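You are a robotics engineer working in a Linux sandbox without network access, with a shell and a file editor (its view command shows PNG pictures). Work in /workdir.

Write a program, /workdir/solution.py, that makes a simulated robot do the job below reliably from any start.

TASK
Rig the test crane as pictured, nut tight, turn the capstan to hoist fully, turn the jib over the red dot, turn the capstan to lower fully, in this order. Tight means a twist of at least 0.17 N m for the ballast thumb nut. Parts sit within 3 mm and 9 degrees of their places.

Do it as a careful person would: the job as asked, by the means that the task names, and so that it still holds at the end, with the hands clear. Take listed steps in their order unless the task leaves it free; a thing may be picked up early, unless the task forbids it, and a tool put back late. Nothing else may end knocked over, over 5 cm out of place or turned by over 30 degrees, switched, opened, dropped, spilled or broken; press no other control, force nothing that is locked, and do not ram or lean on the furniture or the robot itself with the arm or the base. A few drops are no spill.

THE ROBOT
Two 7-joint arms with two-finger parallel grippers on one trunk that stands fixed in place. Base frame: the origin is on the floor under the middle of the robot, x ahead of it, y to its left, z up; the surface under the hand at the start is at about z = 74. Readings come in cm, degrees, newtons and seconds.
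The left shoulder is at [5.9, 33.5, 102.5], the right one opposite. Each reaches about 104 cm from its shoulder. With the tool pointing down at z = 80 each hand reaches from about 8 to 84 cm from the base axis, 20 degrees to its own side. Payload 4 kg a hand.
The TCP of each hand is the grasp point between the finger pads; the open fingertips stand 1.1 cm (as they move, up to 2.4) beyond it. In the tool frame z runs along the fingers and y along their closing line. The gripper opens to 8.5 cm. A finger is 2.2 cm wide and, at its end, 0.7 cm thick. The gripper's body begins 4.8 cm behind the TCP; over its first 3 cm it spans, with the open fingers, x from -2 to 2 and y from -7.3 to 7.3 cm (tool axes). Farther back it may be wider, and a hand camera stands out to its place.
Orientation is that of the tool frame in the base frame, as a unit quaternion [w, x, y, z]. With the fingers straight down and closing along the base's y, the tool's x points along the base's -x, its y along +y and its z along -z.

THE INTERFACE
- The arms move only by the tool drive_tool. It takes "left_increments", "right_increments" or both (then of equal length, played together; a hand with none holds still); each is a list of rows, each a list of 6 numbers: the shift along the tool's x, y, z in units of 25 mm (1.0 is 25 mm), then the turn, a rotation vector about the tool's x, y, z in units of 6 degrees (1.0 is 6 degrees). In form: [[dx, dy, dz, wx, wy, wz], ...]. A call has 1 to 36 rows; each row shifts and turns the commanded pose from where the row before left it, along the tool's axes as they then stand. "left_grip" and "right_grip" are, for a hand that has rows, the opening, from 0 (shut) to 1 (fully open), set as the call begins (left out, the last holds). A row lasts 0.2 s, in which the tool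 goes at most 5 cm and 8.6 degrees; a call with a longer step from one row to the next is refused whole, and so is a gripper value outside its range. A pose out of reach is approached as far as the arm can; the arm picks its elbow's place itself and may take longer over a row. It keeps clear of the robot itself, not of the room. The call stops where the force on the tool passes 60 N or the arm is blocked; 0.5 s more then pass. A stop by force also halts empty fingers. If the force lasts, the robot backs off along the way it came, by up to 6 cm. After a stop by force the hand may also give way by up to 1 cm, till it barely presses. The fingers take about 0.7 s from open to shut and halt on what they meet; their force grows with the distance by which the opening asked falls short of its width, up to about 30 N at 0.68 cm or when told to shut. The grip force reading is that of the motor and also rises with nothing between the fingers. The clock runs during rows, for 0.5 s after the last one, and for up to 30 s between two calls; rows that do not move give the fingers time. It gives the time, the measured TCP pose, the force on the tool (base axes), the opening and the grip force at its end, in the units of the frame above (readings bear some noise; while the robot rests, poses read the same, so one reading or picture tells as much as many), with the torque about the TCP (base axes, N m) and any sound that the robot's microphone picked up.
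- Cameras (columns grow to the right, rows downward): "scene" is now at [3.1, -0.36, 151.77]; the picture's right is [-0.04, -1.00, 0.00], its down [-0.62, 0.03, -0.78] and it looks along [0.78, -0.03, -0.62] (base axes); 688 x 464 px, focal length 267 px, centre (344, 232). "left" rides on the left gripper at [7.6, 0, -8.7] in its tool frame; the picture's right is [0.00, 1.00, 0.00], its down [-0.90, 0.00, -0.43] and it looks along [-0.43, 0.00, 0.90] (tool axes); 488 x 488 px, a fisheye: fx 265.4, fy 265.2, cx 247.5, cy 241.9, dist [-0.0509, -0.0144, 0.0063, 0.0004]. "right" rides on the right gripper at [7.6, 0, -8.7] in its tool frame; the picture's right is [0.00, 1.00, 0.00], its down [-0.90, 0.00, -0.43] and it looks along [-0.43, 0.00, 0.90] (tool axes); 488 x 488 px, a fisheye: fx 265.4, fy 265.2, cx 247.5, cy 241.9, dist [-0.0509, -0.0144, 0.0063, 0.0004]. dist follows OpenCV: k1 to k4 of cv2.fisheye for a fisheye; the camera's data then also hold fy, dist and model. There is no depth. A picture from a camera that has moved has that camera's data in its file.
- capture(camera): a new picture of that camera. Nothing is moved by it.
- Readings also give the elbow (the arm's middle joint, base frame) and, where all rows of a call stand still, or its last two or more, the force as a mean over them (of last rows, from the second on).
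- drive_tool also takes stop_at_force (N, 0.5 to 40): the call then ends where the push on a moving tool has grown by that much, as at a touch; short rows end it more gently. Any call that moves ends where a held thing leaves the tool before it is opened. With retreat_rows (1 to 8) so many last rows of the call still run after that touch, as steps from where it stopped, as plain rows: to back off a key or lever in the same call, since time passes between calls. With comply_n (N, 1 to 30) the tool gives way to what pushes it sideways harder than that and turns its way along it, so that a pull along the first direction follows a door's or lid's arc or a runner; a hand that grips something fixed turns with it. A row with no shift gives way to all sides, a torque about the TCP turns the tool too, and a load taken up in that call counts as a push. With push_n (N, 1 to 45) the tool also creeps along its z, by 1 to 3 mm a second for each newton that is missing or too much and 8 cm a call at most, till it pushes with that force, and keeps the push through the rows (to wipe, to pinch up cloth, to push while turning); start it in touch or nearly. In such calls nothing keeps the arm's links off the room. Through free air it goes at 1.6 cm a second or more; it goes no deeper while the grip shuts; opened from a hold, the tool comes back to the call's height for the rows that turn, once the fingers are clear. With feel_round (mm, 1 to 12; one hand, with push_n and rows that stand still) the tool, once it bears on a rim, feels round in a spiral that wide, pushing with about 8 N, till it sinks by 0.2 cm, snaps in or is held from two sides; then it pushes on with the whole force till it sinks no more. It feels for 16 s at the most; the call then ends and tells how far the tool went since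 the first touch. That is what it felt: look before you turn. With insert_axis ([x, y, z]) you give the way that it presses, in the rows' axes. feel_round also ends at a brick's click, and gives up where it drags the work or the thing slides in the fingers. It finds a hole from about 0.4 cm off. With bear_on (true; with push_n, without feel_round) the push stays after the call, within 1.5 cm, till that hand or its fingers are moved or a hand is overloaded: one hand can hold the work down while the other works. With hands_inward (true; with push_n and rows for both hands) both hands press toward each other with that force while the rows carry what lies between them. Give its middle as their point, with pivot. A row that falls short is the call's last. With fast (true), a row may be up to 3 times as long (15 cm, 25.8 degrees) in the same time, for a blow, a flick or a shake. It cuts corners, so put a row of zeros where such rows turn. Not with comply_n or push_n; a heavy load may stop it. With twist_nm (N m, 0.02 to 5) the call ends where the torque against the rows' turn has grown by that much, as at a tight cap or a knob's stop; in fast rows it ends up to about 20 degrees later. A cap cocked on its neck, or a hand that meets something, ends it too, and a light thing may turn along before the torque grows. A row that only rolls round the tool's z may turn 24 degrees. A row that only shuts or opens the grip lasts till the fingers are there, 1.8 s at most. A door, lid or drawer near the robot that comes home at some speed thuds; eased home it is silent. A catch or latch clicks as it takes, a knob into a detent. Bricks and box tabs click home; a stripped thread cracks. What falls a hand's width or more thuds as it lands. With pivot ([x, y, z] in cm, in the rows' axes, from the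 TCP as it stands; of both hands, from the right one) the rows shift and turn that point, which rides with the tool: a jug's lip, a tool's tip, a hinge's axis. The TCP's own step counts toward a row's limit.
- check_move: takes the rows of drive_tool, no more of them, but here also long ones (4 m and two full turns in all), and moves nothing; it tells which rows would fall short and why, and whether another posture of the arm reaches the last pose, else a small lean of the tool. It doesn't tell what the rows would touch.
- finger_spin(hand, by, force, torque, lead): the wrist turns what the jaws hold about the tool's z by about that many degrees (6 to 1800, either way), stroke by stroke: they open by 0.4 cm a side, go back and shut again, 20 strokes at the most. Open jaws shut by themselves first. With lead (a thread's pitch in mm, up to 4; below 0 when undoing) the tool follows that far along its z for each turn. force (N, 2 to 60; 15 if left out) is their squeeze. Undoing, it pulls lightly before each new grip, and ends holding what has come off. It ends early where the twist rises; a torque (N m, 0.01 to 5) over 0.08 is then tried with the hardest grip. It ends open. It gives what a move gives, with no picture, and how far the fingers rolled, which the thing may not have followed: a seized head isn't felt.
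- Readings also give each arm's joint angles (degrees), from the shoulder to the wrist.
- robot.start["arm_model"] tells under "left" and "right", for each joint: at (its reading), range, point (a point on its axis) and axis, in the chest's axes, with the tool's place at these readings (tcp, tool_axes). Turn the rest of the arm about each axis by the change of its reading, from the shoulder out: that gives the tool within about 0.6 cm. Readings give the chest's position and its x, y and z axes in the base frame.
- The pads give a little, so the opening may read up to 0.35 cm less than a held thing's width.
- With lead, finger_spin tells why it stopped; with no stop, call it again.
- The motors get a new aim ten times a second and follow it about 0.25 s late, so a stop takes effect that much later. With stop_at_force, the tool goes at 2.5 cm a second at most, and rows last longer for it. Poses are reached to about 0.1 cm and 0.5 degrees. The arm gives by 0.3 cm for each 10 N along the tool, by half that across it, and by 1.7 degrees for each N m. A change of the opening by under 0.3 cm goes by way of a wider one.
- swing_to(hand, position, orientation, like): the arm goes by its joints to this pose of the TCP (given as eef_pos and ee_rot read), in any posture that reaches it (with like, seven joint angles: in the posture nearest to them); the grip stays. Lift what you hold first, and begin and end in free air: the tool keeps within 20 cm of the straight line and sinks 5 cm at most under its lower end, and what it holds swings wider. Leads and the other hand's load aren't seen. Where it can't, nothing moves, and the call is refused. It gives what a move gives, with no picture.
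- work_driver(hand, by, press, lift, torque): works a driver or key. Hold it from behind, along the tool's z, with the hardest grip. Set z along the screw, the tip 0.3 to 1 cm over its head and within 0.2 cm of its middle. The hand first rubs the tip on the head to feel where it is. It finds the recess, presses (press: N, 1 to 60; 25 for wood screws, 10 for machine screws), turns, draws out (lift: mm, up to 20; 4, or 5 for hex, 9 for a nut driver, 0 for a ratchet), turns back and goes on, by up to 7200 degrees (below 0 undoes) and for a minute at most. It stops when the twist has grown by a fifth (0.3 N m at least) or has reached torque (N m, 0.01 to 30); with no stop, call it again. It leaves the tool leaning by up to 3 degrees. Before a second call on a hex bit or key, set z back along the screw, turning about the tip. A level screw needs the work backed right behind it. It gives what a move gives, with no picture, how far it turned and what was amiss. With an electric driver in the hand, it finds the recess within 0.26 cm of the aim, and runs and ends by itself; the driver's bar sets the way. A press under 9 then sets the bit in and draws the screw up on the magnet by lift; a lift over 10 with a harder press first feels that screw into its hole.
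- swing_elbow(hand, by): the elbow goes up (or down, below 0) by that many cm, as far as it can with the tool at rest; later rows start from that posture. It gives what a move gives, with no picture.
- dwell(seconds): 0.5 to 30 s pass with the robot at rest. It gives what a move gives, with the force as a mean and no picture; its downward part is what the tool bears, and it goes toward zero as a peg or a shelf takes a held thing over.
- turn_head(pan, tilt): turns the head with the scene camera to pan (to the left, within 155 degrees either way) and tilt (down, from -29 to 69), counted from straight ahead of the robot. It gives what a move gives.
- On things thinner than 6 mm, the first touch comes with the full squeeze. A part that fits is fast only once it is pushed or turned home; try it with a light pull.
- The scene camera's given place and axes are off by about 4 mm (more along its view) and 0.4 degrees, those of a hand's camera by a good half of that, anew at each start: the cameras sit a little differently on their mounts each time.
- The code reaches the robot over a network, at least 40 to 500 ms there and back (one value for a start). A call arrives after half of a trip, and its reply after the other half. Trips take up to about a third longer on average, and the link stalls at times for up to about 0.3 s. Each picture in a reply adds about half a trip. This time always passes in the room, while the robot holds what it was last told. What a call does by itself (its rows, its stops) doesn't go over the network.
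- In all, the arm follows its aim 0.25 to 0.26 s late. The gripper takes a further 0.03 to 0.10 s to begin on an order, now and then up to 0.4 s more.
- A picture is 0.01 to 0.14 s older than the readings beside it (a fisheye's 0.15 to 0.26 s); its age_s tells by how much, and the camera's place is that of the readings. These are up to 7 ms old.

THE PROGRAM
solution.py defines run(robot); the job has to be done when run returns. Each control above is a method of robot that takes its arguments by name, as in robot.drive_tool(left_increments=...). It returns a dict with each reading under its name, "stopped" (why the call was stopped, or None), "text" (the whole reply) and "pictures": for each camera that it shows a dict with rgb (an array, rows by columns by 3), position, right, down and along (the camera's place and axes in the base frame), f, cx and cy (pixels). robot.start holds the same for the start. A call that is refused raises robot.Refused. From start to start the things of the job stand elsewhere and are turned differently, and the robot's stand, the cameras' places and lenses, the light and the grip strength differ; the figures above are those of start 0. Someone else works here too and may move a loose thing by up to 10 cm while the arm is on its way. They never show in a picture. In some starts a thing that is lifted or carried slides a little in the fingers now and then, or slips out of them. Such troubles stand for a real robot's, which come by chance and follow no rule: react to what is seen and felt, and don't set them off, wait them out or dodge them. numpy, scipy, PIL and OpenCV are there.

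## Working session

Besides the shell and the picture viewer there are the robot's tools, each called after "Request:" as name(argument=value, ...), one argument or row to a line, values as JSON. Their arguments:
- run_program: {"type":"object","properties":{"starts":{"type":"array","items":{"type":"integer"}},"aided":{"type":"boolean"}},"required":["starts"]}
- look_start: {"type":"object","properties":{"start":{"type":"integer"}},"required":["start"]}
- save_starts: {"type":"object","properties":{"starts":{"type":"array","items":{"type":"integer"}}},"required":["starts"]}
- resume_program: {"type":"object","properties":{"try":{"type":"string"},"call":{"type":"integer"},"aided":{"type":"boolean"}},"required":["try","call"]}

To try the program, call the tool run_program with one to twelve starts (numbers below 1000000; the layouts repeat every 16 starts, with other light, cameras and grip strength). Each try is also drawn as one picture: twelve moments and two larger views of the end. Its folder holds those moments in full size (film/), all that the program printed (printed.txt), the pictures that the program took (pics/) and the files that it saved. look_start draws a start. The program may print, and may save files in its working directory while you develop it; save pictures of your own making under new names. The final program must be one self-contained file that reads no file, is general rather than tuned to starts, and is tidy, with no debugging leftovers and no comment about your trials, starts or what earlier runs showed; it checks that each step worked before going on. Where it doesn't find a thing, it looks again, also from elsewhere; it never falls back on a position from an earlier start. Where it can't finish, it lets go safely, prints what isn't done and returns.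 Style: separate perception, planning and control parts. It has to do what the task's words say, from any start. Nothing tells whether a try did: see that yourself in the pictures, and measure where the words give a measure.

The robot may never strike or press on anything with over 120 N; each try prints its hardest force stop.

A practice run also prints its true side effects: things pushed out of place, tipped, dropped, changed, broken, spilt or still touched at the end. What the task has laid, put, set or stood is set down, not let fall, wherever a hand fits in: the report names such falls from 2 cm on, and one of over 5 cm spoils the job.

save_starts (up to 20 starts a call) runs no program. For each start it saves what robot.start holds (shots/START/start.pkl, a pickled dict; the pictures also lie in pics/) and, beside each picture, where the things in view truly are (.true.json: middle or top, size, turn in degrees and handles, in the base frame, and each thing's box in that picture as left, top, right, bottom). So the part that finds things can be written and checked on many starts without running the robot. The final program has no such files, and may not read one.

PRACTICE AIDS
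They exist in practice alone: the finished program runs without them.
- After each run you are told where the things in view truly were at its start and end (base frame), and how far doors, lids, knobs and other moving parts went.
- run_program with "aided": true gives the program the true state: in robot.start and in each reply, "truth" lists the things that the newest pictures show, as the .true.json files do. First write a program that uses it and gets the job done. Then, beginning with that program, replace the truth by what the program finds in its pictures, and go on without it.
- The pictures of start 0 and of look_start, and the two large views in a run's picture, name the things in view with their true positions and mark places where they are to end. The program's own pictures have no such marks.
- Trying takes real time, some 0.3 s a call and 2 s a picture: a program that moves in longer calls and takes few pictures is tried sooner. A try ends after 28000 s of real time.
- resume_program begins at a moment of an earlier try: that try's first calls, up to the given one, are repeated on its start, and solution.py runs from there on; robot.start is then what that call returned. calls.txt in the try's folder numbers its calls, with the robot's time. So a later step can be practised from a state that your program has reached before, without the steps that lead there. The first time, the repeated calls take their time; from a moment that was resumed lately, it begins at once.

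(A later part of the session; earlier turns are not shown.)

```bash
cd /workdir; cat src/e_plan.py
```

```text
# =============================================================================
# Planning: where the hands go, and by which way. A station is a pose of the tool as six numbers: the
# TCP's place, the tool's lean from plumb (a level rotation vector) and its yaw, which doesn't wrap.
# =============================================================================

DOWNWARD = np.diag([1.0, -1.0, -1.0])
CLEARANCE = 1.5
LOWEST_TRAVEL, HIGHEST_TRAVEL = TABLE + 5, TABLE + 38
MOST_LEAN = 66


@dataclass(frozen=True)
class Grip:
    """The point of a part that goes between the pads, its widths there along x and y, and how far the
    fingertips reach past that point."""
    centre: tuple
    widths: tuple
    depth: float


GRIPS = {
    SLAB: Grip((0, 0, 0.6), (3.0, 5.8), 0.4),
    NUT: Grip((0, 0, 1.02), (2.38, 2.38), 0.57),
    HOOD: Grip((0, 0, 1.22), (5.0, 2.5), 0.52),
    STACK: Grip((0, 0, 1.5), (1.28, 1.28), 0.5),
    CAB: Grip((0.06, 0, 2.0), (3.84, 2.66), 0.5),
    KNOB: Grip((0, 0, 0.9), (2.98, 2.98), 0.6),
}


@dataclass(frozen=True)
class Fitting:
    """A step of the rigging: the part, its home and the tool's yaw in the crane's frame, and how far
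    above its home the part meets its peg."""
    shape: Shape
    home: tuple
    yaw: float
    lead_in: float

    @property
    def part(self):
        return Thing(self.shape, pose(self.home))


FITTINGS = (
    Fitting(SLAB, (STUD[0], 0, 0.0), 90, 4.38),
    Fitting(SLAB, (STUD[0], 0, 1.2), 90, 3.18),
    Fitting(SLAB, (STUD[0], 0, 2.4), 90, 1.98),
    Fitting(NUT, (STUD[0], 0, 3.6), 180, 0.78),
    Fitting(HOOD, (2.0, 3.8, 0), 90, 0.74),
    Fitting(STACK, (3.25, 3.8, 2.45), 90, 0.75),
    Fitting(CAB, (2.7, -3.7, 0), -90, 0.72),
    Fitting(KNOB, (CAPSTAN[0], 0, 3.28), 180, 0.84),
)


def tool_at(station):
    return pose(station[:3], turn([*station[3:5], 0]) @ turn(Z * station[5]) @ DOWNWARD)


def station_of(tool, near):
    """The station of a tool's pose, with its yaw nearest to the one given."""
    lean = swing_onto(-Z, tool[:3, 2])
    return np.r_[tool[:3, 3], lean[:2], near + wrap(heading(turn(-lean) @ tool[:3, 0]) - near)]


def lean_of(station):
    return float(np.hypot(*station[3:5]))


def offset(station, shift=(0, 0, 0), yaw=0.0):
    return station + np.r_[shift, 0, 0, yaw]


def backed(station, distance):
    return offset(station, -distance * tool_at(station)[:3, 2])


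def swung(station, axis_point, angle):
    """The station carried round an upright axis."""
    rotation = turn(Z * angle)
    return np.r_[axis_point + rotation @ (station[:3] - axis_point), rotation[:2, :2] @ station[3:5],
                 station[5] + angle]


def between(start, goal, step, swing):
    """Evenly spaced stations after the start, up to the goal."""
    change = goal - start
    angle = np.hypot(lean_of(change), change[5]) * (1 + max(lean_of(start), lean_of(goal)) / 250)
    count = int(np.ceil(max(np.linalg.norm(change[:3]) / step, angle / swing, 1)))
    return [start + change * (i + 1) / count for i in range(count)]


def grip_frame(shape, yaw, pitch=0):
    """The tool's pose in the frame of a part that it holds, and the width between the pads."""
    grip = GRIPS[shape]
    width = grip.widths[int(abs(wrap(yaw, 180)) < 45)]
    rotation = turn(Z * yaw) @ DOWNWARD @ turn(Y * pitch)
    return pose(grip.centre + (grip.depth - fingertip(width)) * rotation[:, 2], rotation), width


def hand(*widths, held=None):
    """What moves with the tool, posed in its frame."""
    shapes = [*(gripper(round(float(width), 1)) for width in widths), WRIST]
    return [Thing(shape, np.eye(4)) for shape in shapes] + ([held] if held else [])


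class Limb:
    """What an arm can reach, judged from its lengths with the elbow up."""

    def __init__(self, shoulder):
        self.shoulder = shoulder

    def forearm(self, tool):
        """The forearm's direction, and the distance from shoulder to wrist."""
        reach = tool[:3, 3] - WRIST_BACK * tool[:3, 2] - self.shoulder
        span, along = np.linalg.norm(reach), unit(reach)
        elbow_side = Z + 0.25 * np.sign(self.shoulder[1]) * Y
        cosine = np.clip((span ** 2 + FOREARM ** 2 - UPPER_ARM ** 2) / (2 * span * FOREARM), -1, 1)
        return cosine * along - np.sqrt(1 - cosine ** 2) * unit(elbow_side - along * (along @ elbow_side)), span

    def easy_yaw(self, tool):
        """The yaw at which the last joint is in the middle of its range."""
        return heading(turn(swing_onto(tool[:3, 2], -Z)) @ self.forearm(tool)[0])

    def station(self, tool):
        return station_of(tool, self.easy_yaw(tool))

    def strain(self, station):
        """How awkward a station is for the arm; inf if it is out of reach."""
        tool = tool_at(station)
        forearm, span = self.forearm(tool)
        bend, roll = angle_between(forearm, tool[:3, 2]), abs(station[5] - self.easy_yaw(tool))
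        if not 27 < span < 71.5 or bend > 112 or roll > 166:
            return np.inf
        return float(ramp(span, 66, 71.5) + ramp(span, 34, 27) + 2 * ramp(bend, 35, 10) + ramp(bend, 100, 112)
                     + ramp(roll, 135, 166))


class Room:
    """The space in which one hand moves: all that it must not touch."""

    def __init__(self, world, other_hand, without=None):
        self.world = world
        self.things = [thing for thing in world.fixtures() + world.loose + other_hand if thing is not without]
        cloud = np.concatenate([apply(thing.pose, thing.shape.cloud) for thing in self.things + world.details()])
        self.cloud = cloud[np.argsort(cloud[:, 2])]

    def headroom(self, station, load):
        """How far the lowest point of what moves with the tool is above the surface under it."""
        tool = tool_at(station)
        corners = np.concatenate([apply(tool @ thing.pose, thing.shape.corners) for thing in load])
        return float((corners[:, 2] - self.world.ground(corners)).min())

    def is_free(self, station, load, margin, floor=TABLE):
        tool = tool_at(station)
        for thing in load:
            frame = tool @ thing.pose
            lowest = apply(frame, thing.shape.corners)[:, 2].min()
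            local = apply(inverse(frame), self.cloud[np.searchsorted(self.cloud[:, 2], lowest - 1.8 * margin):])
            local = local[thing.shape.bounds.contains(local, margin)]
            if lowest < floor or len(local) and any(part.contains(local, margin).any() for part in thing.shape.solids):
                return False
        return True

    def is_open(self, start, goal, load, margin, floor=TABLE):
        stations = between(start, goal, max(1.0, margin), 6)
        return all(self.is_free(station, load, margin, floor) for station in [goal, start, *stations[:-1]])

    def route(self, start, goal, load, bare):
        """The lowest way up from the start, across with the load, and down to the goal, where only the
        bare hand has to keep clear; None if there is none."""
        for height in np.arange(min(start[2], goal[2]), HIGHEST_TRAVEL, 1.5):
            across = [offset(end, Z * max(0, height - end[2])) for end in (start, goal)]
            if self.is_open(*across, load, CLEARANCE + self.world.doubt, LOWEST_TRAVEL):
                return [*across, goal] if self.is_open(across[1], goal, bare, 0.1) else None
        return None

    def routes(self, limb, start, goal, load, bare):
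        """The straight route, and then some by way of a point that the arm reaches with ease."""
        yield self.route(start, goal, load, bare)
        for aside, end in itertools.product((0, 25, -25), (start, goal)):
            place = limb.shoulder + 45 * turn(Z * (heading(end[:3] - limb.shoulder) + aside))[:, 0]
            first = self.route(start, np.r_[place[:2], end[2], 0, 0, end[5]], load, [])
            second = first and self.route(first[1], goal, load, bare)
            yield second and first[:2] + second

    def shows(self, eye, target):
        sight = (target - eye)[None]
        return all(thing.blocks(eye, sight)[0] > 0.88 for thing in self.things)


def viewpoints(limb, room, start, load, target, distance, slant, eyes=(), yaw=None):
    """Stations from which the hand's camera sees a target beside the fingers, best first. They keep away
    from the eyes that have looked already; a yaw, if given, is kept to as far as may be."""
    outward = heading(target - limb.shoulder)
    tilt_axis = turn(Z * outward) @ -Y
    found = []
    for lean, roll, side in itertools.product((0, 15, 30), range(-150, 151, 30), (-1, 1)):
        across = np.sin(np.radians(slant))
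        sight = np.array([-0.64 * across, 0.77 * side * across, np.cos(np.radians(slant))])
        station = np.r_[0, 0, 0, lean * tilt_axis[:2], outward + roll]
        rotation = tool_at(station)[:3, :3]
        eye = target - distance * rotation @ sight
        station[:3] = eye - rotation @ NOMINAL_MOUNT[:3, 3]
        if all(np.linalg.norm(eye - old) > 0.5 * distance for old in eyes):
            effort = np.linalg.norm(station[:3] - start[:3]) / 50 + abs(station[5] - start[5]) / 150
            cost = (limb.strain(station) + lean / 30 + 2 * ramp(angle_between(eye - target, Z), slant, 0)
                    + (effort if yaw is None else abs(station[5] - yaw) / 20))
            found.append((cost, station, eye))
    for cost, station, eye in sorted(found, key=lambda entry: entry[0]):
        if (np.isfinite(cost) and room.shows(eye, target)
                and room.is_free(station, load, CLEARANCE + room.world.doubt, LOWEST_TRAVEL)):
            yield station


@dataclass
class Grasp:
    """A hold on a lying part: the station, the part in the tool's frame, its width between the pads and
    the opening with which the fingers come down."""
    station: np.ndarray
    held: Thing
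    width: float
    opening: float
    cost: float


def squared(part):
    """The same part; if it is round, with its x level."""
    if part.shape.period or not 3 < part.tilt < 177:
        return part
    axis = part.pose[:3, 2]
    level = unit(np.cross(Z, axis))
    return Thing(part.shape, pose(part.pose[:3, 3], np.array([level, np.cross(axis, level), axis]).T))


def grasps(options, limb, room):
    """Those holds that touch nothing else, best first. An option is a part, and a yaw and pitch in its frame."""
    found = []
    for part, yaw, pitch in options:
        frame, width = grip_frame(part.shape, yaw, pitch)
        tool = part.pose @ frame
        if angle_between(tool[:3, 2], -Z) > MOST_LEAN or abs(tool[2, 1]) > 0.45:
            continue
        station = limb.station(tool)
        cost = limb.strain(station) + (lean_of(station) / 45) ** 2
        overlap = -GRIPS[part.shape].depth * tool[2, 2] + PAD_HALF_WIDTH * abs(tool[2, 0])
        for spare, tightness in ((2.2, 0), (1.4, 0.4), (0.8, 1.2)) if np.isfinite(cost) else ():
            opening = min(FULL_OPENING, width + spare)
            lift = max(0, 0.15 - room.headroom(station, hand(opening, width)))
            lifted = offset(station, Z * lift)
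            if (lift < overlap and room.is_free(lifted, hand(width), 0.1)
                    and room.is_open(backed(lifted, 4), lifted, hand(opening), 0.1)):
                held = Thing(part.shape, inverse(tool_at(lifted)) @ part.pose)
                found.append(Grasp(lifted, held, width, opening, cost + tightness + 2 * lift))
                break
    return sorted(found, key=lambda grasp: grasp.cost)


def fitting_options(part, fitting):
    """The holds from which an upright part can be fitted: one for each way round in which it is the same."""
    plumb = part.moved(np.r_[0, 0, 0, swing_onto(part.pose[:3, 2], Z)])
    return [(Thing(part.shape, plumb.pose @ pose(rotation=turn(Z * yaw))), fitting.yaw, 0)
            for yaw in range(0, 360, part.shape.period or 30)]


def fitting_strain(part, fitting, limb):
    """How awkward it is for an arm to take an upright part for its fitting."""
    tools = [twin.pose @ grip_frame(twin.shape, yaw)[0] for twin, yaw, _ in fitting_options(part, fitting)[:2]]
    return min(limb.strain(limb.station(tool)) for tool in tools) if part.shape.period else 0.0


def stages(world, without=None):
    """Free spots of the bare table in front of the site, which both hands reach."""
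    spots = [apply(world.site.pose, (u, SITE.bounds.low[1] - gap, -DECK_HEIGHT))
             for gap, u in ((9, -12), (9, -3), (9, -21), (15, -8), (15, -17), (9, 6))]
    return [spot for spot in spots if (world.ground(spot + grid(5, 2.5)) == TABLE).all()
            and all(level_distance(spot, part.middle) > 8 for part in world.loose if part is not without)]


def placings(held, width, limb, room, spots, upright, ease):
    """Ways to set a held part down on one of the spots, upright or else on its side; best first. Each is
    its cost, the station and the part as it will lie. ease rates a lying part for the next hold."""
    closing = held.pose[1, :3]
    if upright:
        ups = [Z, -Z] if held.shape is SLAB else [Z]
    else:
        side = np.cross(Z, closing)
        ups = [sign * unit(side if held.shape.period == 0 else side.round()) for sign in (-1, 1)]
    found = []
    for up in (up for up in ups if angle_between(held.pose[:3, :3] @ up, -Z) <= MOST_LEAN):
        for (rank, spot), yaw in itertools.product(enumerate(spots[:3]), range(0, 360, 30)):
            part = Thing(held.shape, laid(held.shape, turn(Z * yaw) @ turn(swing_onto(up, Z)), spot + Z, spot, TABLE))
            station = limb.station(part.pose @ inverse(held.pose))
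            cost = limb.strain(station) + (lean_of(station) / 45) ** 2 + 0.2 * rank
            if np.isfinite(cost):
                roll = abs(station[5] - limb.easy_yaw(tool_at(station)))
                found.append((cost + roll / 300 + (ease(part) if upright else 0), station, part))
    for cost, station, part in sorted(found, key=lambda entry: entry[0]):
        drop = max(0, 0.05 - room.headroom(station, hand(width)))
        if np.isfinite(cost) and drop < 0.45 and room.is_free(offset(station, Z), hand(width + 1.5), 0.5):
            yield cost + 3 * drop, offset(station, Z * drop), part


def ways_to_let_go(held, width, limb, room, start):
    """Stations at which to set a held part down: upright, else on its side, else just as it is held."""
    spots = stages(room.world)
    for upright in (True, False):
        options = placings(held, width, limb, room, spots, upright, lambda _: 0)
        yield from (station for _, station, _ in itertools.islice(options, 8))
    for station in (np.r_[spot[:2], start[2:]] for spot in spots):
        yield offset(station, -Z * room.headroom(station, hand(width, held=held)))


def relays(part, limb, room, spots, ease):
    """Pairs of a hold and a placing that bring a part to a spot, best first: upright if that can be done
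    in one go, else on its side."""
    part = squared(part)
    options = itertools.product([part], range(0, 360, 90 if part.shape.period else 30), range(-180, 180, 10))
    holds = grasps(options, limb, room)
    for upright in (True, False):
        found = []
        for grasp in holds:
            placing = next(placings(grasp.held, grasp.width, limb, room, spots, upright, ease), None)
            if placing:
                found.append((grasp.cost + placing[0], grasp, placing[1]))
            if len(found) == 12:
                break
        yield from (entry[1:] for entry in sorted(found, key=lambda entry: entry[0]))


def hops():
    """Small level shifts, nearest first, with which a part feels for its peg."""
    return np.concatenate([radius * ring(count) for radius, count in ((0, 1), (0.1, 6), (0.2, 12))])


def search_cells(world):
    """Middles of the squares into which the table round the site and the board is cut for a search."""
    board = apply(inverse(world.site.pose), world.board.middle)
    return [apply(world.site.pose, (u, v, 1 - DECK_HEIGHT))
            for u in np.arange(11, board[0] - 28, -14) for v in np.arange(-22, 21, 14)]
```

```bash
cd /workdir; cat src/f_control.py
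```

```text
# =============================================================================
# Control: the robot's moves, each checked against its readings.
# =============================================================================

GIVE = np.array([0.015, 0.015, 0.03])
PARK_POSTURES = {"left": [-5, 20, -30, 83, 9, 80, 0], "right": [-5, 19, -40, 84, 12, 80, 0]}


class Setback(Exception):
    """A step went wrong in a way that another attempt may mend."""


class Body:
    """The robot and its latest readings. clicks counts the parts heard to snap home."""

    def __init__(self, robot):
        self.robot, self.readings, self.clicks = robot, robot.start, 0

    def call(self, control, **arguments):
        try:
            reply = getattr(self.robot, control)(**arguments)
        except self.robot.Refused as refusal:
            raise Setback(f"{control} was refused ({refusal})") from None
        self.readings = {**self.readings, **reply}
        self.clicks += any(line.startswith("heard") and ("snap" in line or "click" in line)
                           for line in reply["text"].splitlines())
        return reply

    def look(self, pan, tilt):
        self.call("turn_head", pan=pan, tilt=tilt)
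        self.call("dwell", seconds=0.5)
        picture = self.call("capture", camera="scene")["pictures"]["scene"]
        axes = Rotation.from_matrix(np.transpose([picture["right"], picture["down"], picture["along"]]))
        return View(picture, pose(picture["position"], axes.as_matrix()), Mount(np.eye(4)))


class Arm:
    """One arm. held is the part in its fingers, posed in the tool's frame; yaw keeps count of whole turns."""

    def __init__(self, body, side):
        self.body, self.side, self.mount = body, side, Mount(NOMINAL_MOUNT)
        self.held, self.held_width = None, 0.0
        model = body.readings["arm_model"][side]
        self.limb = Limb(np.add(body.readings["chest position"], model["point"][1]))
        self.roll_sense = -np.sign(np.dot(model["axis"][6], model["tool_axes"][2]))
        self.park = np.array([34, 42 * np.sign(self.limb.shoulder[1]), TABLE + 30, 0, 0, 0], float)
        self.park_joints, self.yaw = None, self.wrist_yaw()

    def read(self, name):
        return np.array(self.body.readings[f"{self.side}_{name}"], float)

    @property
    def tool(self):
        return pose(self.read("eef_pos"), Rotation.from_quat(np.roll(self.read("ee_rot"), -1)).as_matrix())

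    @property
    def station(self):
        return station_of(self.tool, self.yaw)

    @property
    def width(self):
        return float(self.read("gripper_width").clip(0, FULL_OPENING))

    def wrist_yaw(self):
        """The tool's yaw, roughly, as the last joint tells it."""
        return self.limb.easy_yaw(self.tool) + self.roll_sense * self.read("joint angles")[6]

    def path(self, waypoints, step=4.5, swing=8.0, pause=True):
        """Stations through the waypoints; with a pause at each, so that no corner is cut."""
        stations = [self.station]
        for waypoint in waypoints:
            if np.abs(waypoint - stations[-1]).max() > 0.01:
                stations += between(stations[-1], waypoint, step, swing) + [waypoint] * pause
        return stations[1:] or stations

    def rows(self, stations):
        changes = (inverse(a) @ b for a, b in itertools.pairwise([self.tool, *map(tool_at, stations)]))
        return [np.r_[change[:3, 3] / 2.5, rotvec_of(change) / 6].round(5).tolist() for change in changes]

    def can_follow(self, waypoints):
        rows = self.rows(self.path(waypoints, 20, 40, pause=False))
        try:
            return "every row is in reach" in self.body.call("check_move", **{f"{self.side}_increments": rows})["text"]
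        except Setback:
            return False

    def drive(self, stations, opening=None, **options):
        """Go through the stations. True if a touch or twist that the options wait for ended the move."""
        rows = self.rows(stations)
        if opening is not None:
            options[f"{self.side}_grip"] = float(np.clip(opening / FULL_OPENING, 0, 1))
        for first in range(0, len(rows), 36):
            halfway = (self.station[5] + stations[:first + 36][-1][5]) / 2
            stopped = self.body.call("drive_tool", **{f"{self.side}_increments": rows[first:first + 36]},
                                     **options)["stopped"]
            self.yaw = station_of(self.tool, halfway)[5]
            if self.held and (self.width < self.held_width - 0.7 or "left the tool" in (stopped or "")):
                name, self.held = self.held.shape.name, None
                raise Setback(f"the {name} slipped out of the {self.side} hand")
            if stopped and ("stop_at_force" in options or "twist_nm" in options):
                return True
            if stopped:
                raise Setback(f"the {self.side} arm was stopped ({stopped})")
        return False

    def is_at(self, station, distance, angle):
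        error = difference(tool_at(station), self.tool)
        return np.linalg.norm(error[:3]) < distance and np.linalg.norm(error[3:]) < angle

    def travel(self, way, opening=None):
        """Follow a route. Its way down starts afresh from where the tool has really come to."""
        for leg in (way[:-1], way[-1:]):
            if opening is not None or not self.is_at(leg[-1], 0.2, 1) or len(leg) > 1:
                self.drive(self.path(leg), opening)
            if not self.is_at(leg[-1], 2, 5):
                raise Setback(f"the {self.side} hand fell short of its aim")
            opening = None

    def settle(self, station, tolerance=0.05):
        """Go to a station close by, and trim the pose till it is exact across the tool."""
        self.drive(self.path([station]))
        for _ in range(3):
            error = station - self.station
            if np.hypot(*error[:2]) < tolerance and np.abs(error[3:]).max() < 0.6:
                break
            self.drive([self.station + 0.6 * error])

    def feel(self, station, force=4.0, step=0.2):
        """Go slowly toward a station. True if the tool touched something on the way."""
        return self.drive(self.path([station], step, 3, pause=False), stop_at_force=force)

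    def ease(self):
        """Give way to what pushes the tool, till next to no force is left."""
        self.drive([offset(self.station, GIVE * self.read("contact_force"))])

    def press(self, force):
        self.drive([self.station] * 4, push_n=force)
        self.ease()

    def set_fingers(self, opening):
        self.drive([self.station], opening)

    def grip(self, held, width):
        self.set_fingers(0)
        if abs(self.width - width) > 0.45:
            self.set_fingers(width + 1.5)
            raise Setback(f"the {self.side} hand didn't get a proper hold of the {held.shape.name}")
        self.held, self.held_width = held, self.width

    def release(self, spare):
        self.held = None
        self.set_fingers(self.width + spare)

    def withdraw(self, distance):
        self.drive(self.path([backed(self.station, distance)], 2.0))

    def spin(self, angle, pitch, torque):
        """Screw on what is between the jaws. True once it bears the torque."""
        reply = self.body.call("finger_spin", hand=self.side, by=angle, lead=pitch, torque=torque)
        self.yaw = self.wrist_yaw()
        return "torque asked for" in reply["text"]

    def look(self):
        picture = self.body.call("capture", camera=self.side)["pictures"][self.side]
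        return View(picture, self.tool, self.mount, self.width)

    def rise_clear(self):
        """From a pose high over the table: up, and back toward the trunk, before anything is known."""
        high = offset(self.station, Z * max(0, TABLE + 35 - self.station[2]))
        self.drive(self.path([high, np.r_[self.park[:2], high[2], self.park[3:]]]))

    def reset_posture(self):
        """Swing to the parking pose in the usual posture, unless the arm is there in that posture."""
        if self.park_joints is None or np.abs(self.read("joint angles") - self.park_joints).max() > 35:
            orientation = np.roll(Rotation.from_matrix(tool_at(self.park)[:3, :3]).as_quat(), 1)
            self.body.call("swing_to", hand=self.side, position=self.park[:3].tolist(),
                           orientation=orientation.tolist(), like=PARK_POSTURES[self.side])
            self.park_joints = self.read("joint angles")
        self.yaw = self.wrist_yaw()


class Bench:
    """Both arms at the table: moves that keep clear of all that is known. One arm works at a time."""

    def __init__(self, robot):
        self.body = Body(robot)
        self.left, self.right = Arm(self.body, "left"), Arm(self.body, "right")
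        self.world, self.working = None, None

    def room(self, arm, without=None):
        other = self.left if arm is self.right else self.right
        return Room(self.world, [Thing(thing.shape, other.tool) for thing in hand(other.width)], without)

    def use(self, arm):
        if self.working is not arm:
            self.park()
        self.working = arm

    def park(self):
        arm = self.working
        if arm:
            self.go(arm, arm.park)
            self.working = None
            arm.reset_posture()

    def way(self, arm, goal, opening=None, onward=()):
        """A free way to the goal that the arm can follow, as well as the waypoints after it; or None."""
        self.use(arm)
        opening = opening or arm.width
        load = hand(arm.width, opening, held=arm.held)
        ways = self.room(arm).routes(arm.limb, arm.station, goal, load, hand(opening))
        return next((way for way in ways if way and arm.can_follow([*way, *onward])), None)

    def go(self, arm, goal, opening=None):
        way = self.way(arm, goal, opening)
        if not way:
            raise Setback(f"the {arm.side} hand has no free way to its aim")
        arm.travel(way, opening)

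    def views(self, arm, target, count, distance, slant=26, yaw=None):
        """Up to so many pictures of a target, from different sides."""
        self.use(arm)
        opening, views = None if arm.held else 1.0, []
        for _ in range(count):
            stations = viewpoints(arm.limb, self.room(arm), arm.station, hand(opening or arm.width, held=arm.held),
                                  target, distance, slant, [view.eye for view in views], yaw)
            way = next(filter(None, (self.way(arm, station, opening) for station in itertools.islice(stations, 8))),
                       None)
            if not way:
                break
            arm.travel(way, opening)
            views.append(arm.look())
        return views

    def set_down(self, arm, station):
        """Lower the held part at a station till the table bears it, and let go."""
        self.go(arm, offset(station, 2.5 * Z))
        if not arm.feel(offset(station, -1.5 * Z), 3.0):
            raise Setback(f"the {arm.held.shape.name} didn't meet the table")
        self.world.loose.append(Thing(arm.held.shape, arm.tool @ arm.held.pose))
        arm.release(1.5)
        arm.withdraw(4.5)

    def empty_hand(self):
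        """Lift the working hand clear. A part that is fast stays where it is; one that isn't is set down."""
        arm = self.working
        if not arm:
            return
        if arm.held and arm.feel(offset(arm.station, 1.2 * Z), 5.0):
            arm.release(0.8)
        if not arm.held:
            arm.withdraw(3)
            return
        for station in ways_to_let_go(arm.held, arm.width, arm.limb, self.room(arm), arm.station):
            if self.way(arm, offset(station, 2.5 * Z), onward=[station]):
                return self.set_down(arm, station)
        raise Setback(f"there is no place to set the {arm.held.shape.name} down")

    def persist(self, step, attempts):
        """Run a step, given the attempt's number, till it meets no setback."""
        for attempt in range(attempts):
            try:
                if attempt:
                    self.empty_hand()
                return step(attempt)
            except Setback as setback:
                print(f"Setback: {setback}.")
                if attempt == attempts - 1:
                    raise

    def retire(self):
        """Let go of what is still held, and bring the hand clear of the work."""
        try:
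            if self.working and self.working.held:
                self.persist(lambda attempt: attempt or self.empty_hand(), 3)
            self.persist(lambda _: self.park(), 3)
        except Setback:
            print("A hand could not be brought clear.")
```

```bash
cd /workdir; cat src/g_job.py
```

```text
# =============================================================================
# The job: finding the crane, fetching and fitting the parts, and working the crane.
# =============================================================================

CLOSE_UP, OVERVIEW = 20, 28
SLAB_SEATED = 0.65
NUT_PITCH_MM = 1.0
NUT_TORQUES = (0.24, 0.24, 0.24, 0.21, 0.21, 0.19, 0.19)
CAPSTAN_TRAVEL, HOOK_LOWERED, HOOK_HOISTED = 300, -1.92, 5.93


def find_fixtures(bench):
    """With both arms out of the way, find the crane, the dot, the board and the leaflet from the head."""
    for arm in (bench.left, bench.right):
        arm.rise_clear()
        arm.reset_posture()
    for pan, tilt in ((0, 48), (-12, 40), (12, 55), (-30, 48), (30, 48)):
        bench.world = find_world(bench.body.look(pan, tilt)) or bench.world
        if bench.world and bench.world.leaflet:
            return
    if not bench.world:
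        raise Setback("the crane, its red dot or the parts board doesn't show")


def calibrate(bench):
    """Measure the fixtures exactly, and with them how the cameras sit on the hands."""
    world, left, right = bench.world, bench.left, bench.right
    views = []
    for yaw, distance in ((0, 30), (-90, 24), (90, 26), (160, 21)):
        views += bench.views(right, apply(world.crane.pose, (-4, 0, 4)), 2, distance, yaw=yaw)
    if len(views) < 4:
        raise Setback("the right hand can't look at the crane")
    crane = refind(world.crane, views[:1], [], 2, 2).thing
    crane, = adjust([crane], [slack(0.6, 0.01, 0.03, 1)], views, [], (8, 6, 4, 3, 2, 2), right.mount)
    if judge(crane, views, []).rim < 0.4:
        raise Setback("the crane doesn't show clearly")
    world.crane, world.site = crane, Thing(SITE, crane.pose)
    world.dot = refind(world.dot, views, [crane], 2, 0).thing

    views = [view for yaw in (-70, 70) for view in bench.views(left, world.board.middle + Z, 2, 30, yaw=yaw)]
    if len(views) < 2:
        raise Setback("the left hand can't look at the board")
    board = refind(world.board, views[:1], [crane], 2, 2).thing
    world.board, _ = adjust([board, crane], [slack(0.6, 0.01, 0.03, 1), slack(0.03, 0.01, 0.03, 0.1)],
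                            views, [], (8, 6, 4, 3, 2, 2), left.mount)
    if world.leaflet:
        foot = apply(world.leaflet.pose, (LEAFLET.bounds.low[0] - 3, 0, 3))
        match = refind(world.leaflet, bench.views(left, foot, 1, 32, 40) + views, [crane], 3, 4)
        world.leaflet = match.thing if match.rim > 0.3 else world.leaflet
    world.doubt = 0.0


def check_crane(bench, views):
    """Measure the crane again in these views; if it isn't there, find it from the head."""
    world = bench.world
    match = refind(world.crane, views, [], 1.5, 6) if views else None
    if match and match.rim > 0.3 and match.colour > 0.6:
        return world.move_crane(match.thing.pose)
    bench.empty_hand()
    found = find_fixture(world.crane.shape, bench.body.look(0, 48), world.crane.pose[2, 3], [])
    if found and level_distance(found.middle, world.crane.middle) > 1.5:
        world.move_crane(found.pose)
    raise Setback("the crane doesn't show where it stood")


class Fetcher:
    """Finds the loose parts and brings them into the right hand."""

    def __init__(self, bench):
        self.bench, self.world = bench, bench.world
        self.last_seen, self.mistaken = self.world.board.middle, []

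    def missing(self):
        """The shapes of the parts that are neither fitted nor known to lie somewhere."""
        shapes = [fitting.shape for fitting in FITTINGS[len(self.world.fitted):]]
        for part in self.world.loose:
            if part.shape in shapes:
                shapes.remove(part.shape)
        return shapes

    def arms_for(self, spot):
        """Both arms, the better one for a spot first: the right one as far as it reaches with ease."""
        arms = [self.bench.right, self.bench.left]
        right, left = (level_distance(spot, arm.limb.shoulder) for arm in arms)
        return arms if right < max(66, left) else arms[::-1]

    def search(self, is_done, slant):
        """Look over the table, outward from where a part was last seen."""
        bench, world, views = self.bench, self.world, []
        cells, cell = search_cells(world), np.r_[self.last_seen[:2], TABLE + 1]

        def nearer_arm(spot):
            return min((bench.left, bench.right), key=lambda arm: level_distance(spot, arm.limb.shoulder))

        def note(parts):
            world.loose += [part for part in parts
                            if part and sum(level_distance(part.middle, spot) < 1.5 for spot in self.mistaken) < 2]

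        while cells and not is_done():
            cell[2] = world.ground(cell + 9 * Z)[0] + 1
            for view in bench.views(nearer_arm(cell), cell, 1, OVERVIEW, slant):
                views = [view, *views[:7]]
                note(scan_colours(view, cell, 13, world, self.missing()))
                if STACK in self.missing():
                    note([find_stack(views, cell, 15, world)])
            cells.sort(key=lambda spot: level_distance(spot, self.last_seen) + 0.2 * level_distance(spot, cell)
                       + 10 * (nearer_arm(spot) is not bench.working))
            cell = cells.pop(0)

    def find(self, shape):
        """The nearest loose part of that shape. If none is known it is searched for, at last also where
        another part was seen that looks like it."""
        def known():
            return [part for part in self.world.loose if part.shape is shape]

        for slant in (26, 40, 15):
            self.search(known, slant)
            if known():
                return min(known(), key=lambda part: level_distance(part.middle, self.bench.right.limb.shoulder))
            self.world.loose = [part for part in self.world.loose if part.shape not in lookalikes(shape)]
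            self.mistaken = []
        raise LookupError(f"the {shape.name} is nowhere to be seen")

    def inspect(self, arm, part):
        """The part as it shows from close by; None if the arm can't look at it."""
        self.last_seen = part.middle
        views = self.bench.views(arm, part.middle, 2, CLOSE_UP)
        if len(views) < 2:
            return None
        self.world.loose.remove(part)
        seen = examine(part, views, self.world)
        if not seen:
            self.mistaken.append(part.middle)
            raise Setback(f"the {part.shape.name} isn't where it was seen")
        self.world.loose.append(seen)
        if seen.shape is not part.shape:
            raise Setback(f"what was taken for the {part.shape.name} is the {seen.shape.name}")
        return seen

    def pick(self, arm, part, grasp, onward=()):
        """Take the part with this hold. False if the arm has no way to it, or none onward."""
        way = self.bench.way(arm, backed(grasp.station, 4), grasp.opening, [grasp.station, *onward])
        if not way:
            return False
        arm.travel(way, grasp.opening)
        self.world.loose.remove(part)
        view, others = arm.look(), self.world.fixtures() + self.world.loose
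        match = judge(adjust([part], [slack(0.1, 0.03, 0.3, 1)], [view], others, (3, 2))[0], [view], others)
        if match.shown > 0.4 and (match.colour < 0.3 or match.rim < 0.2):
            raise Setback(f"the {part.shape.name} has been moved")
        arm.settle(backed(grasp.station, 3), 0.1)
        if arm.feel(grasp.station, 4.0, 0.4) and not arm.is_at(grasp.station, 0.35, 3):
            raise Setback(f"the fingers met something on their way to the {part.shape.name}")
        miss = apply(inverse(arm.tool), grasp.station[:3]) * (1, 0, 1)
        try:
            arm.grip(Thing(part.shape, shifted(grasp.held.pose, miss)), grasp.width)
        except Setback:
            self.mistaken.append(part.middle)
            raise
        return True

    def take(self, part, fitting):
        """Take a part for its fitting, if it stands upright and the right hand can get at it."""
        arm = self.bench.right
        if part.tilt > 8 or not self.world.lies_level(part):
            return False
        holds = grasps(fitting_options(part, fitting), arm.limb, self.bench.room(arm, part))
        return any(self.pick(arm, part, grasp) for grasp in holds[:6])

    def relay(self, arm, part, fitting):
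        """Move a part to a free spot near the right hand, standing it up on the way."""
        plans = relays(part, arm.limb, self.bench.room(arm, part), stages(self.world, part),
                       lambda placed: fitting_strain(placed, fitting, self.bench.right.limb))
        for grasp, placing in itertools.islice(plans, 24):
            if self.pick(arm, part, grasp, [offset(grasp.station, 7 * Z), offset(placing, 7 * Z), placing]):
                try:
                    self.bench.set_down(arm, placing)
                finally:
                    self.last_seen = arm.station[:3]
                return True
        return False

    def fetch(self, fitting):
        """Ends with the part in the right hand, held as its fitting needs it."""
        for _ in range(4):
            part = self.find(fitting.shape)
            for arm in self.arms_for(part.middle):
                seen = self.inspect(arm, part)
                if seen and arm is self.bench.right and self.take(seen, fitting):
                    return
                if seen and self.relay(arm, seen, fitting):
                    break
                part = seen or part
            else:
                self.bench.park()
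                raise Setback(f"neither hand can get at the {fitting.shape.name}")
        raise Setback(f"the {fitting.shape.name} won't stand upright")


def nominal_hold(fitting):
    """The part in the tool's frame when it is held just as planned, and its width between the pads."""
    frame, width = grip_frame(fitting.shape, fitting.yaw)
    return Thing(fitting.shape, inverse(frame)), width


class Fitter:
    """Puts parts on the crane with the right hand."""

    def __init__(self, bench, fetcher):
        self.bench, self.world, self.arm, self.fetcher = bench, bench.world, bench.right, fetcher

    def seat(self, fitting, held):
        """The station at which a part so held is at its home."""
        return self.arm.limb.station(self.world.on_crane(fitting.part).pose @ inverse(held.pose))

    def peg_top(self, fitting):
        return self.world.on_crane(fitting.part).pose[:3, 3] + Z * (fitting.lead_in + 0.5)

    def check_hold(self, view, planned):
        """See how the part sits in the fingers; if it has slid far, it has to be taken afresh."""
        match = fit_held(planned, view, [self.world.crane])
        view.in_front.append(Thing(planned.shape, view.carrier @ match.thing.pose))
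        self.arm.held = match.thing
        slid = np.linalg.norm(match.thing.middle - planned.middle)
        tipped = angle_between(match.thing.pose[:3, 2], planned.pose[:3, 2])
        if match.rim < 0.25 or slid > 0.7 or tipped > 7:
            raise Setback(f"the {planned.shape.name} has slid in the fingers")

    def line_up(self, fitting):
        """Bring the held part over its peg, by what the camera shows of both."""
        planned = self.arm.held
        views = self.bench.views(self.arm, self.peg_top(fitting), 1, CLOSE_UP + 2,
                                 yaw=self.seat(fitting, planned)[5])
        for view in views:
            self.check_hold(view, planned)
        check_crane(self.bench, views)
        self.bench.go(self.arm, offset(self.seat(fitting, self.arm.held), Z * (fitting.lead_in + 1.2)))
        self.check_hold(self.arm.look(), planned)

    def lower(self, seat, force=4.0):
        """Lower the part straight down till it bears. Gives its height over its home."""
        station = self.arm.station
        self.arm.feel(np.r_[station[:2], seat[2] - 0.4, station[3:]], force)
        return self.arm.station[2] - seat[2]

    def slide_home(self, fitting, seat):
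        """Work a slab that has found the stud down over the pins."""
        for yaw in (0, 0, 1.5, -1.5, 3, -3, 5, -5):
            self.arm.ease()
            self.arm.drive(self.arm.path([np.r_[self.arm.station[:3] + 0.25 * Z, seat[3:5], seat[5] + yaw]]))
            if self.lower(seat, 6.0) < SLAB_SEATED:
                return True
        return False

    def start_thread(self, fitting, seat):
        """Give the nut half a turn on the stud; it has caught if it then resists a light pull."""
        arm = self.arm
        axis, start = apply(arm.tool, arm.held.pose[:3, 3]), arm.station
        arm.drive([swung(start, axis, -angle) for angle in np.arange(7.5, 181, 7.5)], push_n=3)
        arm.ease()
        if arm.feel(offset(arm.station, 0.45 * Z), 3.0, 0.1):
            return True
        arm.drive(arm.path([offset(arm.station, 0.3 * Z), offset(start, 0.6 * Z)]))
        return False

    def press_home(self, fitting, seat, clicks):
        """Press the part, harder once it gives, till one more click than these is heard or it is down."""
        for force in (7, 12, 18):
            self.arm.press(force)
            gap = self.arm.station[2] - seat[2]
            if self.bench.body.clicks > clicks:
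                return True
            if gap > fitting.lead_in - 0.12:
                return False
        return gap < 0.3

    def engage(self, fitting, seat):
        """Lower the part from over its peg. True if it went on."""
        clicks = self.bench.body.clicks
        gap = self.lower(seat)
        if fitting.shape is SLAB:
            return gap < SLAB_SEATED or gap < fitting.lead_in - 0.4 and self.slide_home(fitting, seat)
        if fitting.shape is NUT:
            return gap < fitting.lead_in - 0.06 and self.start_thread(fitting, seat)
        return self.press_home(fitting, seat, clicks)

    def insert(self, fitting):
        """Feel for the peg, in small hops round where it was seen."""
        seat = self.seat(fitting, self.arm.held)
        for hop in hops():
            over = offset(seat, hop + Z * (fitting.lead_in + 0.35))
            if self.arm.station[2] < over[2]:
                self.arm.drive(self.arm.path([np.r_[self.arm.station[:2], over[2], self.arm.station[3:]]], 1.0))
            self.arm.settle(over)
            if self.engage(fitting, seat):
                return
        raise Setback(f"the {fitting.shape.name} didn't find its peg")

    def retake(self, fitting, gap):
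        """Grip a part that sits on its peg, and go on with it."""
        held, width = nominal_hold(fitting)
        seat = self.seat(fitting, held)
        self.bench.go(self.arm, offset(seat, Z * (gap + 4)), width + 1.0)
        self.arm.settle(offset(seat, Z * (gap + 3)))
        self.arm.feel(offset(seat, Z * gap))
        self.arm.grip(held, width)
        if fitting.shape is NUT and gap < fitting.lead_in - 0.3:
            return
        if not self.engage(fitting, seat):
            self.insert(fitting)

    def tighten(self, fitting):
        """Run the nut down with the fingers and make it tight. Fingers that slip on it are asked for less."""
        arm, (held, _) = self.arm, nominal_hold(fitting)
        seat = self.seat(fitting, held)
        for turns, torque in zip(itertools.count(0, 2), NUT_TORQUES):
            arm.settle(offset(seat, Z * max(0, 0.4 - turns * NUT_PITCH_MM / 10)))
            if arm.spin(720, NUT_PITCH_MM, torque):
                return
        raise Setback("the thumb nut doesn't get tight")

    def gap_on_peg(self, fitting):
        """How far above its home the part is seen to sit on its peg; None if it isn't there."""
        views = self.bench.views(self.arm, self.peg_top(fitting), 2, CLOSE_UP)
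        if not views:
            raise Setback("the right hand can't look at the crane")
        home = self.world.on_crane(fitting.part)
        for view in views:
            view.in_front.append(home)
        check_crane(self.bench, views)
        for view in views:
            view.in_front.remove(home)
        match = fit_on_peg(fitting.part, fitting.lead_in, views, self.world)
        error = match.thing.middle - self.world.on_crane(fitting.part).middle
        there = match.colour > 0.45 and match.rim > 0.35 and np.hypot(*error[:2]) < 0.4 and error[2] > -0.35
        return error[2] if there else None

    def fit(self, fitting, attempt):
        """One attempt at a step of the rigging; a later one first looks whether the part is on already."""
        gap = self.gap_on_peg(fitting) if attempt else None
        if gap is None:
            self.bench.persist(lambda _: self.fetcher.fetch(fitting), 14)
            try:
                self.line_up(fitting)
                self.insert(fitting)
            finally:
                self.fetcher.last_seen = self.arm.station[:3]
        else:
            self.retake(fitting, gap)
        self.arm.release(0.8)
        if fitting.shape is NUT:
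            self.tighten(fitting)
        self.arm.withdraw(4.5)
        gap = self.gap_on_peg(fitting)
        if gap is None or gap > 0.3:
            raise Setback(f"the {fitting.shape.name} doesn't sit at its home")
        self.world.add_fitted(fitting.part)


class Operator:
    """Works the rigged crane with the right hand."""

    def __init__(self, bench):
        self.bench, self.world, self.arm = bench, bench.world, bench.right

    def look_over(self):
        """Measure the crane and the dot again."""
        world = self.world
        views = self.bench.views(self.arm, apply(world.crane.pose, (-2, 0, 5.5)), 2, CLOSE_UP + 4)
        check_crane(self.bench, views)
        match = refind(world.dot, views, [world.crane, Thing(TRACKS, world.site.pose)], 0.6, 0)
        if match.shown > 0.5 and match.rim > 0.5:
            world.dot = match.thing

    def hook_height(self):
        middle = apply(self.world.crane.pose, (JIB_REACH, 0, (HOOK_LOWERED + HOOK_HOISTED) / 2))
        for distance in (24, 30):
            views = self.bench.views(self.arm, middle, 2, distance, 50)
            height = hook_height(views, self.world) if views else None
            if height is not None:
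                return height
        raise Setback("the hook block doesn't show")

    def come_down(self, station, opening):
        """Bring the open fingers down round something on the crane."""
        self.bench.go(self.arm, offset(station, 4 * Z), opening)
        self.arm.settle(offset(station, 2.5 * Z))
        if self.arm.feel(station, 4.0, 0.4):
            raise Setback("the fingers met the crane")
        self.arm.settle(station)

    def turn_capstan(self, sense, angle):
        """Turn the knob with a light grip, stroke by stroke, up to its stop, which is about that far off."""
        arm, knob = self.arm, FITTINGS[-1]
        held, width = nominal_hold(knob)
        middle = arm.limb.station(self.world.on_crane(knob.part).pose @ inverse(held.pose))
        middle[5] = arm.limb.easy_yaw(tool_at(middle))
        while angle > -30:
            stroke = min(180, angle + 30)
            start = offset(middle, yaw=-sense * stroke / 2)
            self.come_down(start, width + 1.2)
            arm.set_fingers(width - 0.22)
            if arm.width < width - 0.15:
                raise Setback("the fingers missed the capstan knob")
            arm.ease()
            brisk, start = float(np.clip(angle - 20, 0, stroke)), arm.station
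            stopped = brisk > 0 and arm.drive(between(start, offset(start, yaw=sense * brisk), 1, 6), twist_nm=0.15)
            if not stopped and brisk < stroke:
                stopped = arm.drive(between(arm.station, offset(start, yaw=sense * stroke), 1, 1.5), twist_nm=0.07)
            angle -= abs(arm.station[5] - start[5]) if stopped else stroke
            arm.release(1.0)
            arm.withdraw(3)
            if stopped:
                return angle < 20
        return True

    def wind(self, end):
        """Turn the capstan till the hook block is at this end of its travel. Clockwise hoists."""
        sense, at_stop = -1 if end == HOOK_HOISTED else 1, False
        for _ in range(5):
            self.look_over()
            angle = sense * (self.hook_height() - end) / (HOOK_HOISTED - HOOK_LOWERED) * CAPSTAN_TRAVEL
            if at_stop and angle < 18:
                return
            at_stop = self.turn_capstan(sense, max(angle, 0))
        raise Setback("the hook block doesn't come to the end of its travel")

    def slew(self, tolerance):
        """Turn the jib, by the ballast, till it stands over the red dot."""
        arm, world = self.arm, self.world
        for _ in range(4):
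            self.look_over()
            pivot = world.crane.pose[:3, 3]
            angle = wrap(heading(world.dot.middle - pivot) - heading(world.crane.pose[:3, 0]))
            if abs(angle) < tolerance:
                return
            ballast, (_, width) = world.on_crane(FITTINGS[1].part), grip_frame(SLAB, 0)
            stations = [arm.limb.station(ballast.pose @ grip_frame(SLAB, yaw)[0]) for yaw in (0, 180)]
            self.come_down(min(stations, key=lambda station: arm.limb.strain(station)
                               + arm.limb.strain(swung(station, pivot, angle))), width + 1.6)
            arm.grip(Thing(SLAB, inverse(arm.tool) @ ballast.pose), width)
            arm.ease()
            start, turns = arm.station, np.linspace(0, angle, 2 + int(abs(angle) / 3))[1:]
            arm.drive([swung(start, pivot, part) for part in turns], stop_at_force=15)
            world.move_crane(nudged(world.crane.pose, np.r_[0, 0, 0, 0, 0, arm.station[5] - start[5]]))
            arm.release(1.4)
            arm.withdraw(5)
        raise Setback("the jib doesn't come over the red dot")


def job(bench):
    """Do the job; gives the name of each step before it is begun."""
    yield "finding the crane"
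    bench.persist(lambda _: find_fixtures(bench), 2)
    bench.persist(lambda _: calibrate(bench), 3)
    fetcher = Fetcher(bench)
    bench.persist(lambda _: fetcher.search(lambda: not fetcher.missing(), 26), 3)
    fitter = Fitter(bench, fetcher)
    for fitting in FITTINGS:
        yield f"fitting the {fitting.shape.name}"
        bench.persist(functools.partial(fitter.fit, fitting), 6)
    operator = Operator(bench)
    yield "hoisting"
    bench.persist(lambda _: operator.wind(HOOK_HOISTED), 3)
    yield "turning the jib"
    bench.persist(lambda _: operator.slew(2.0), 3)
    yield "lowering"
    bench.persist(lambda _: operator.wind(HOOK_LOWERED), 3)
    bench.persist(lambda _: operator.slew(5.0), 3)


def run(robot):
    bench, step = Bench(robot), None
    try:
        for step in job(bench):
            print(f"Now {step}.")
        print("The crane is rigged and tested.")
    except (Setback, LookupError) as trouble:
        print(f"Not done: {step} and all after it, since {trouble}.")
    bench.retire()
```

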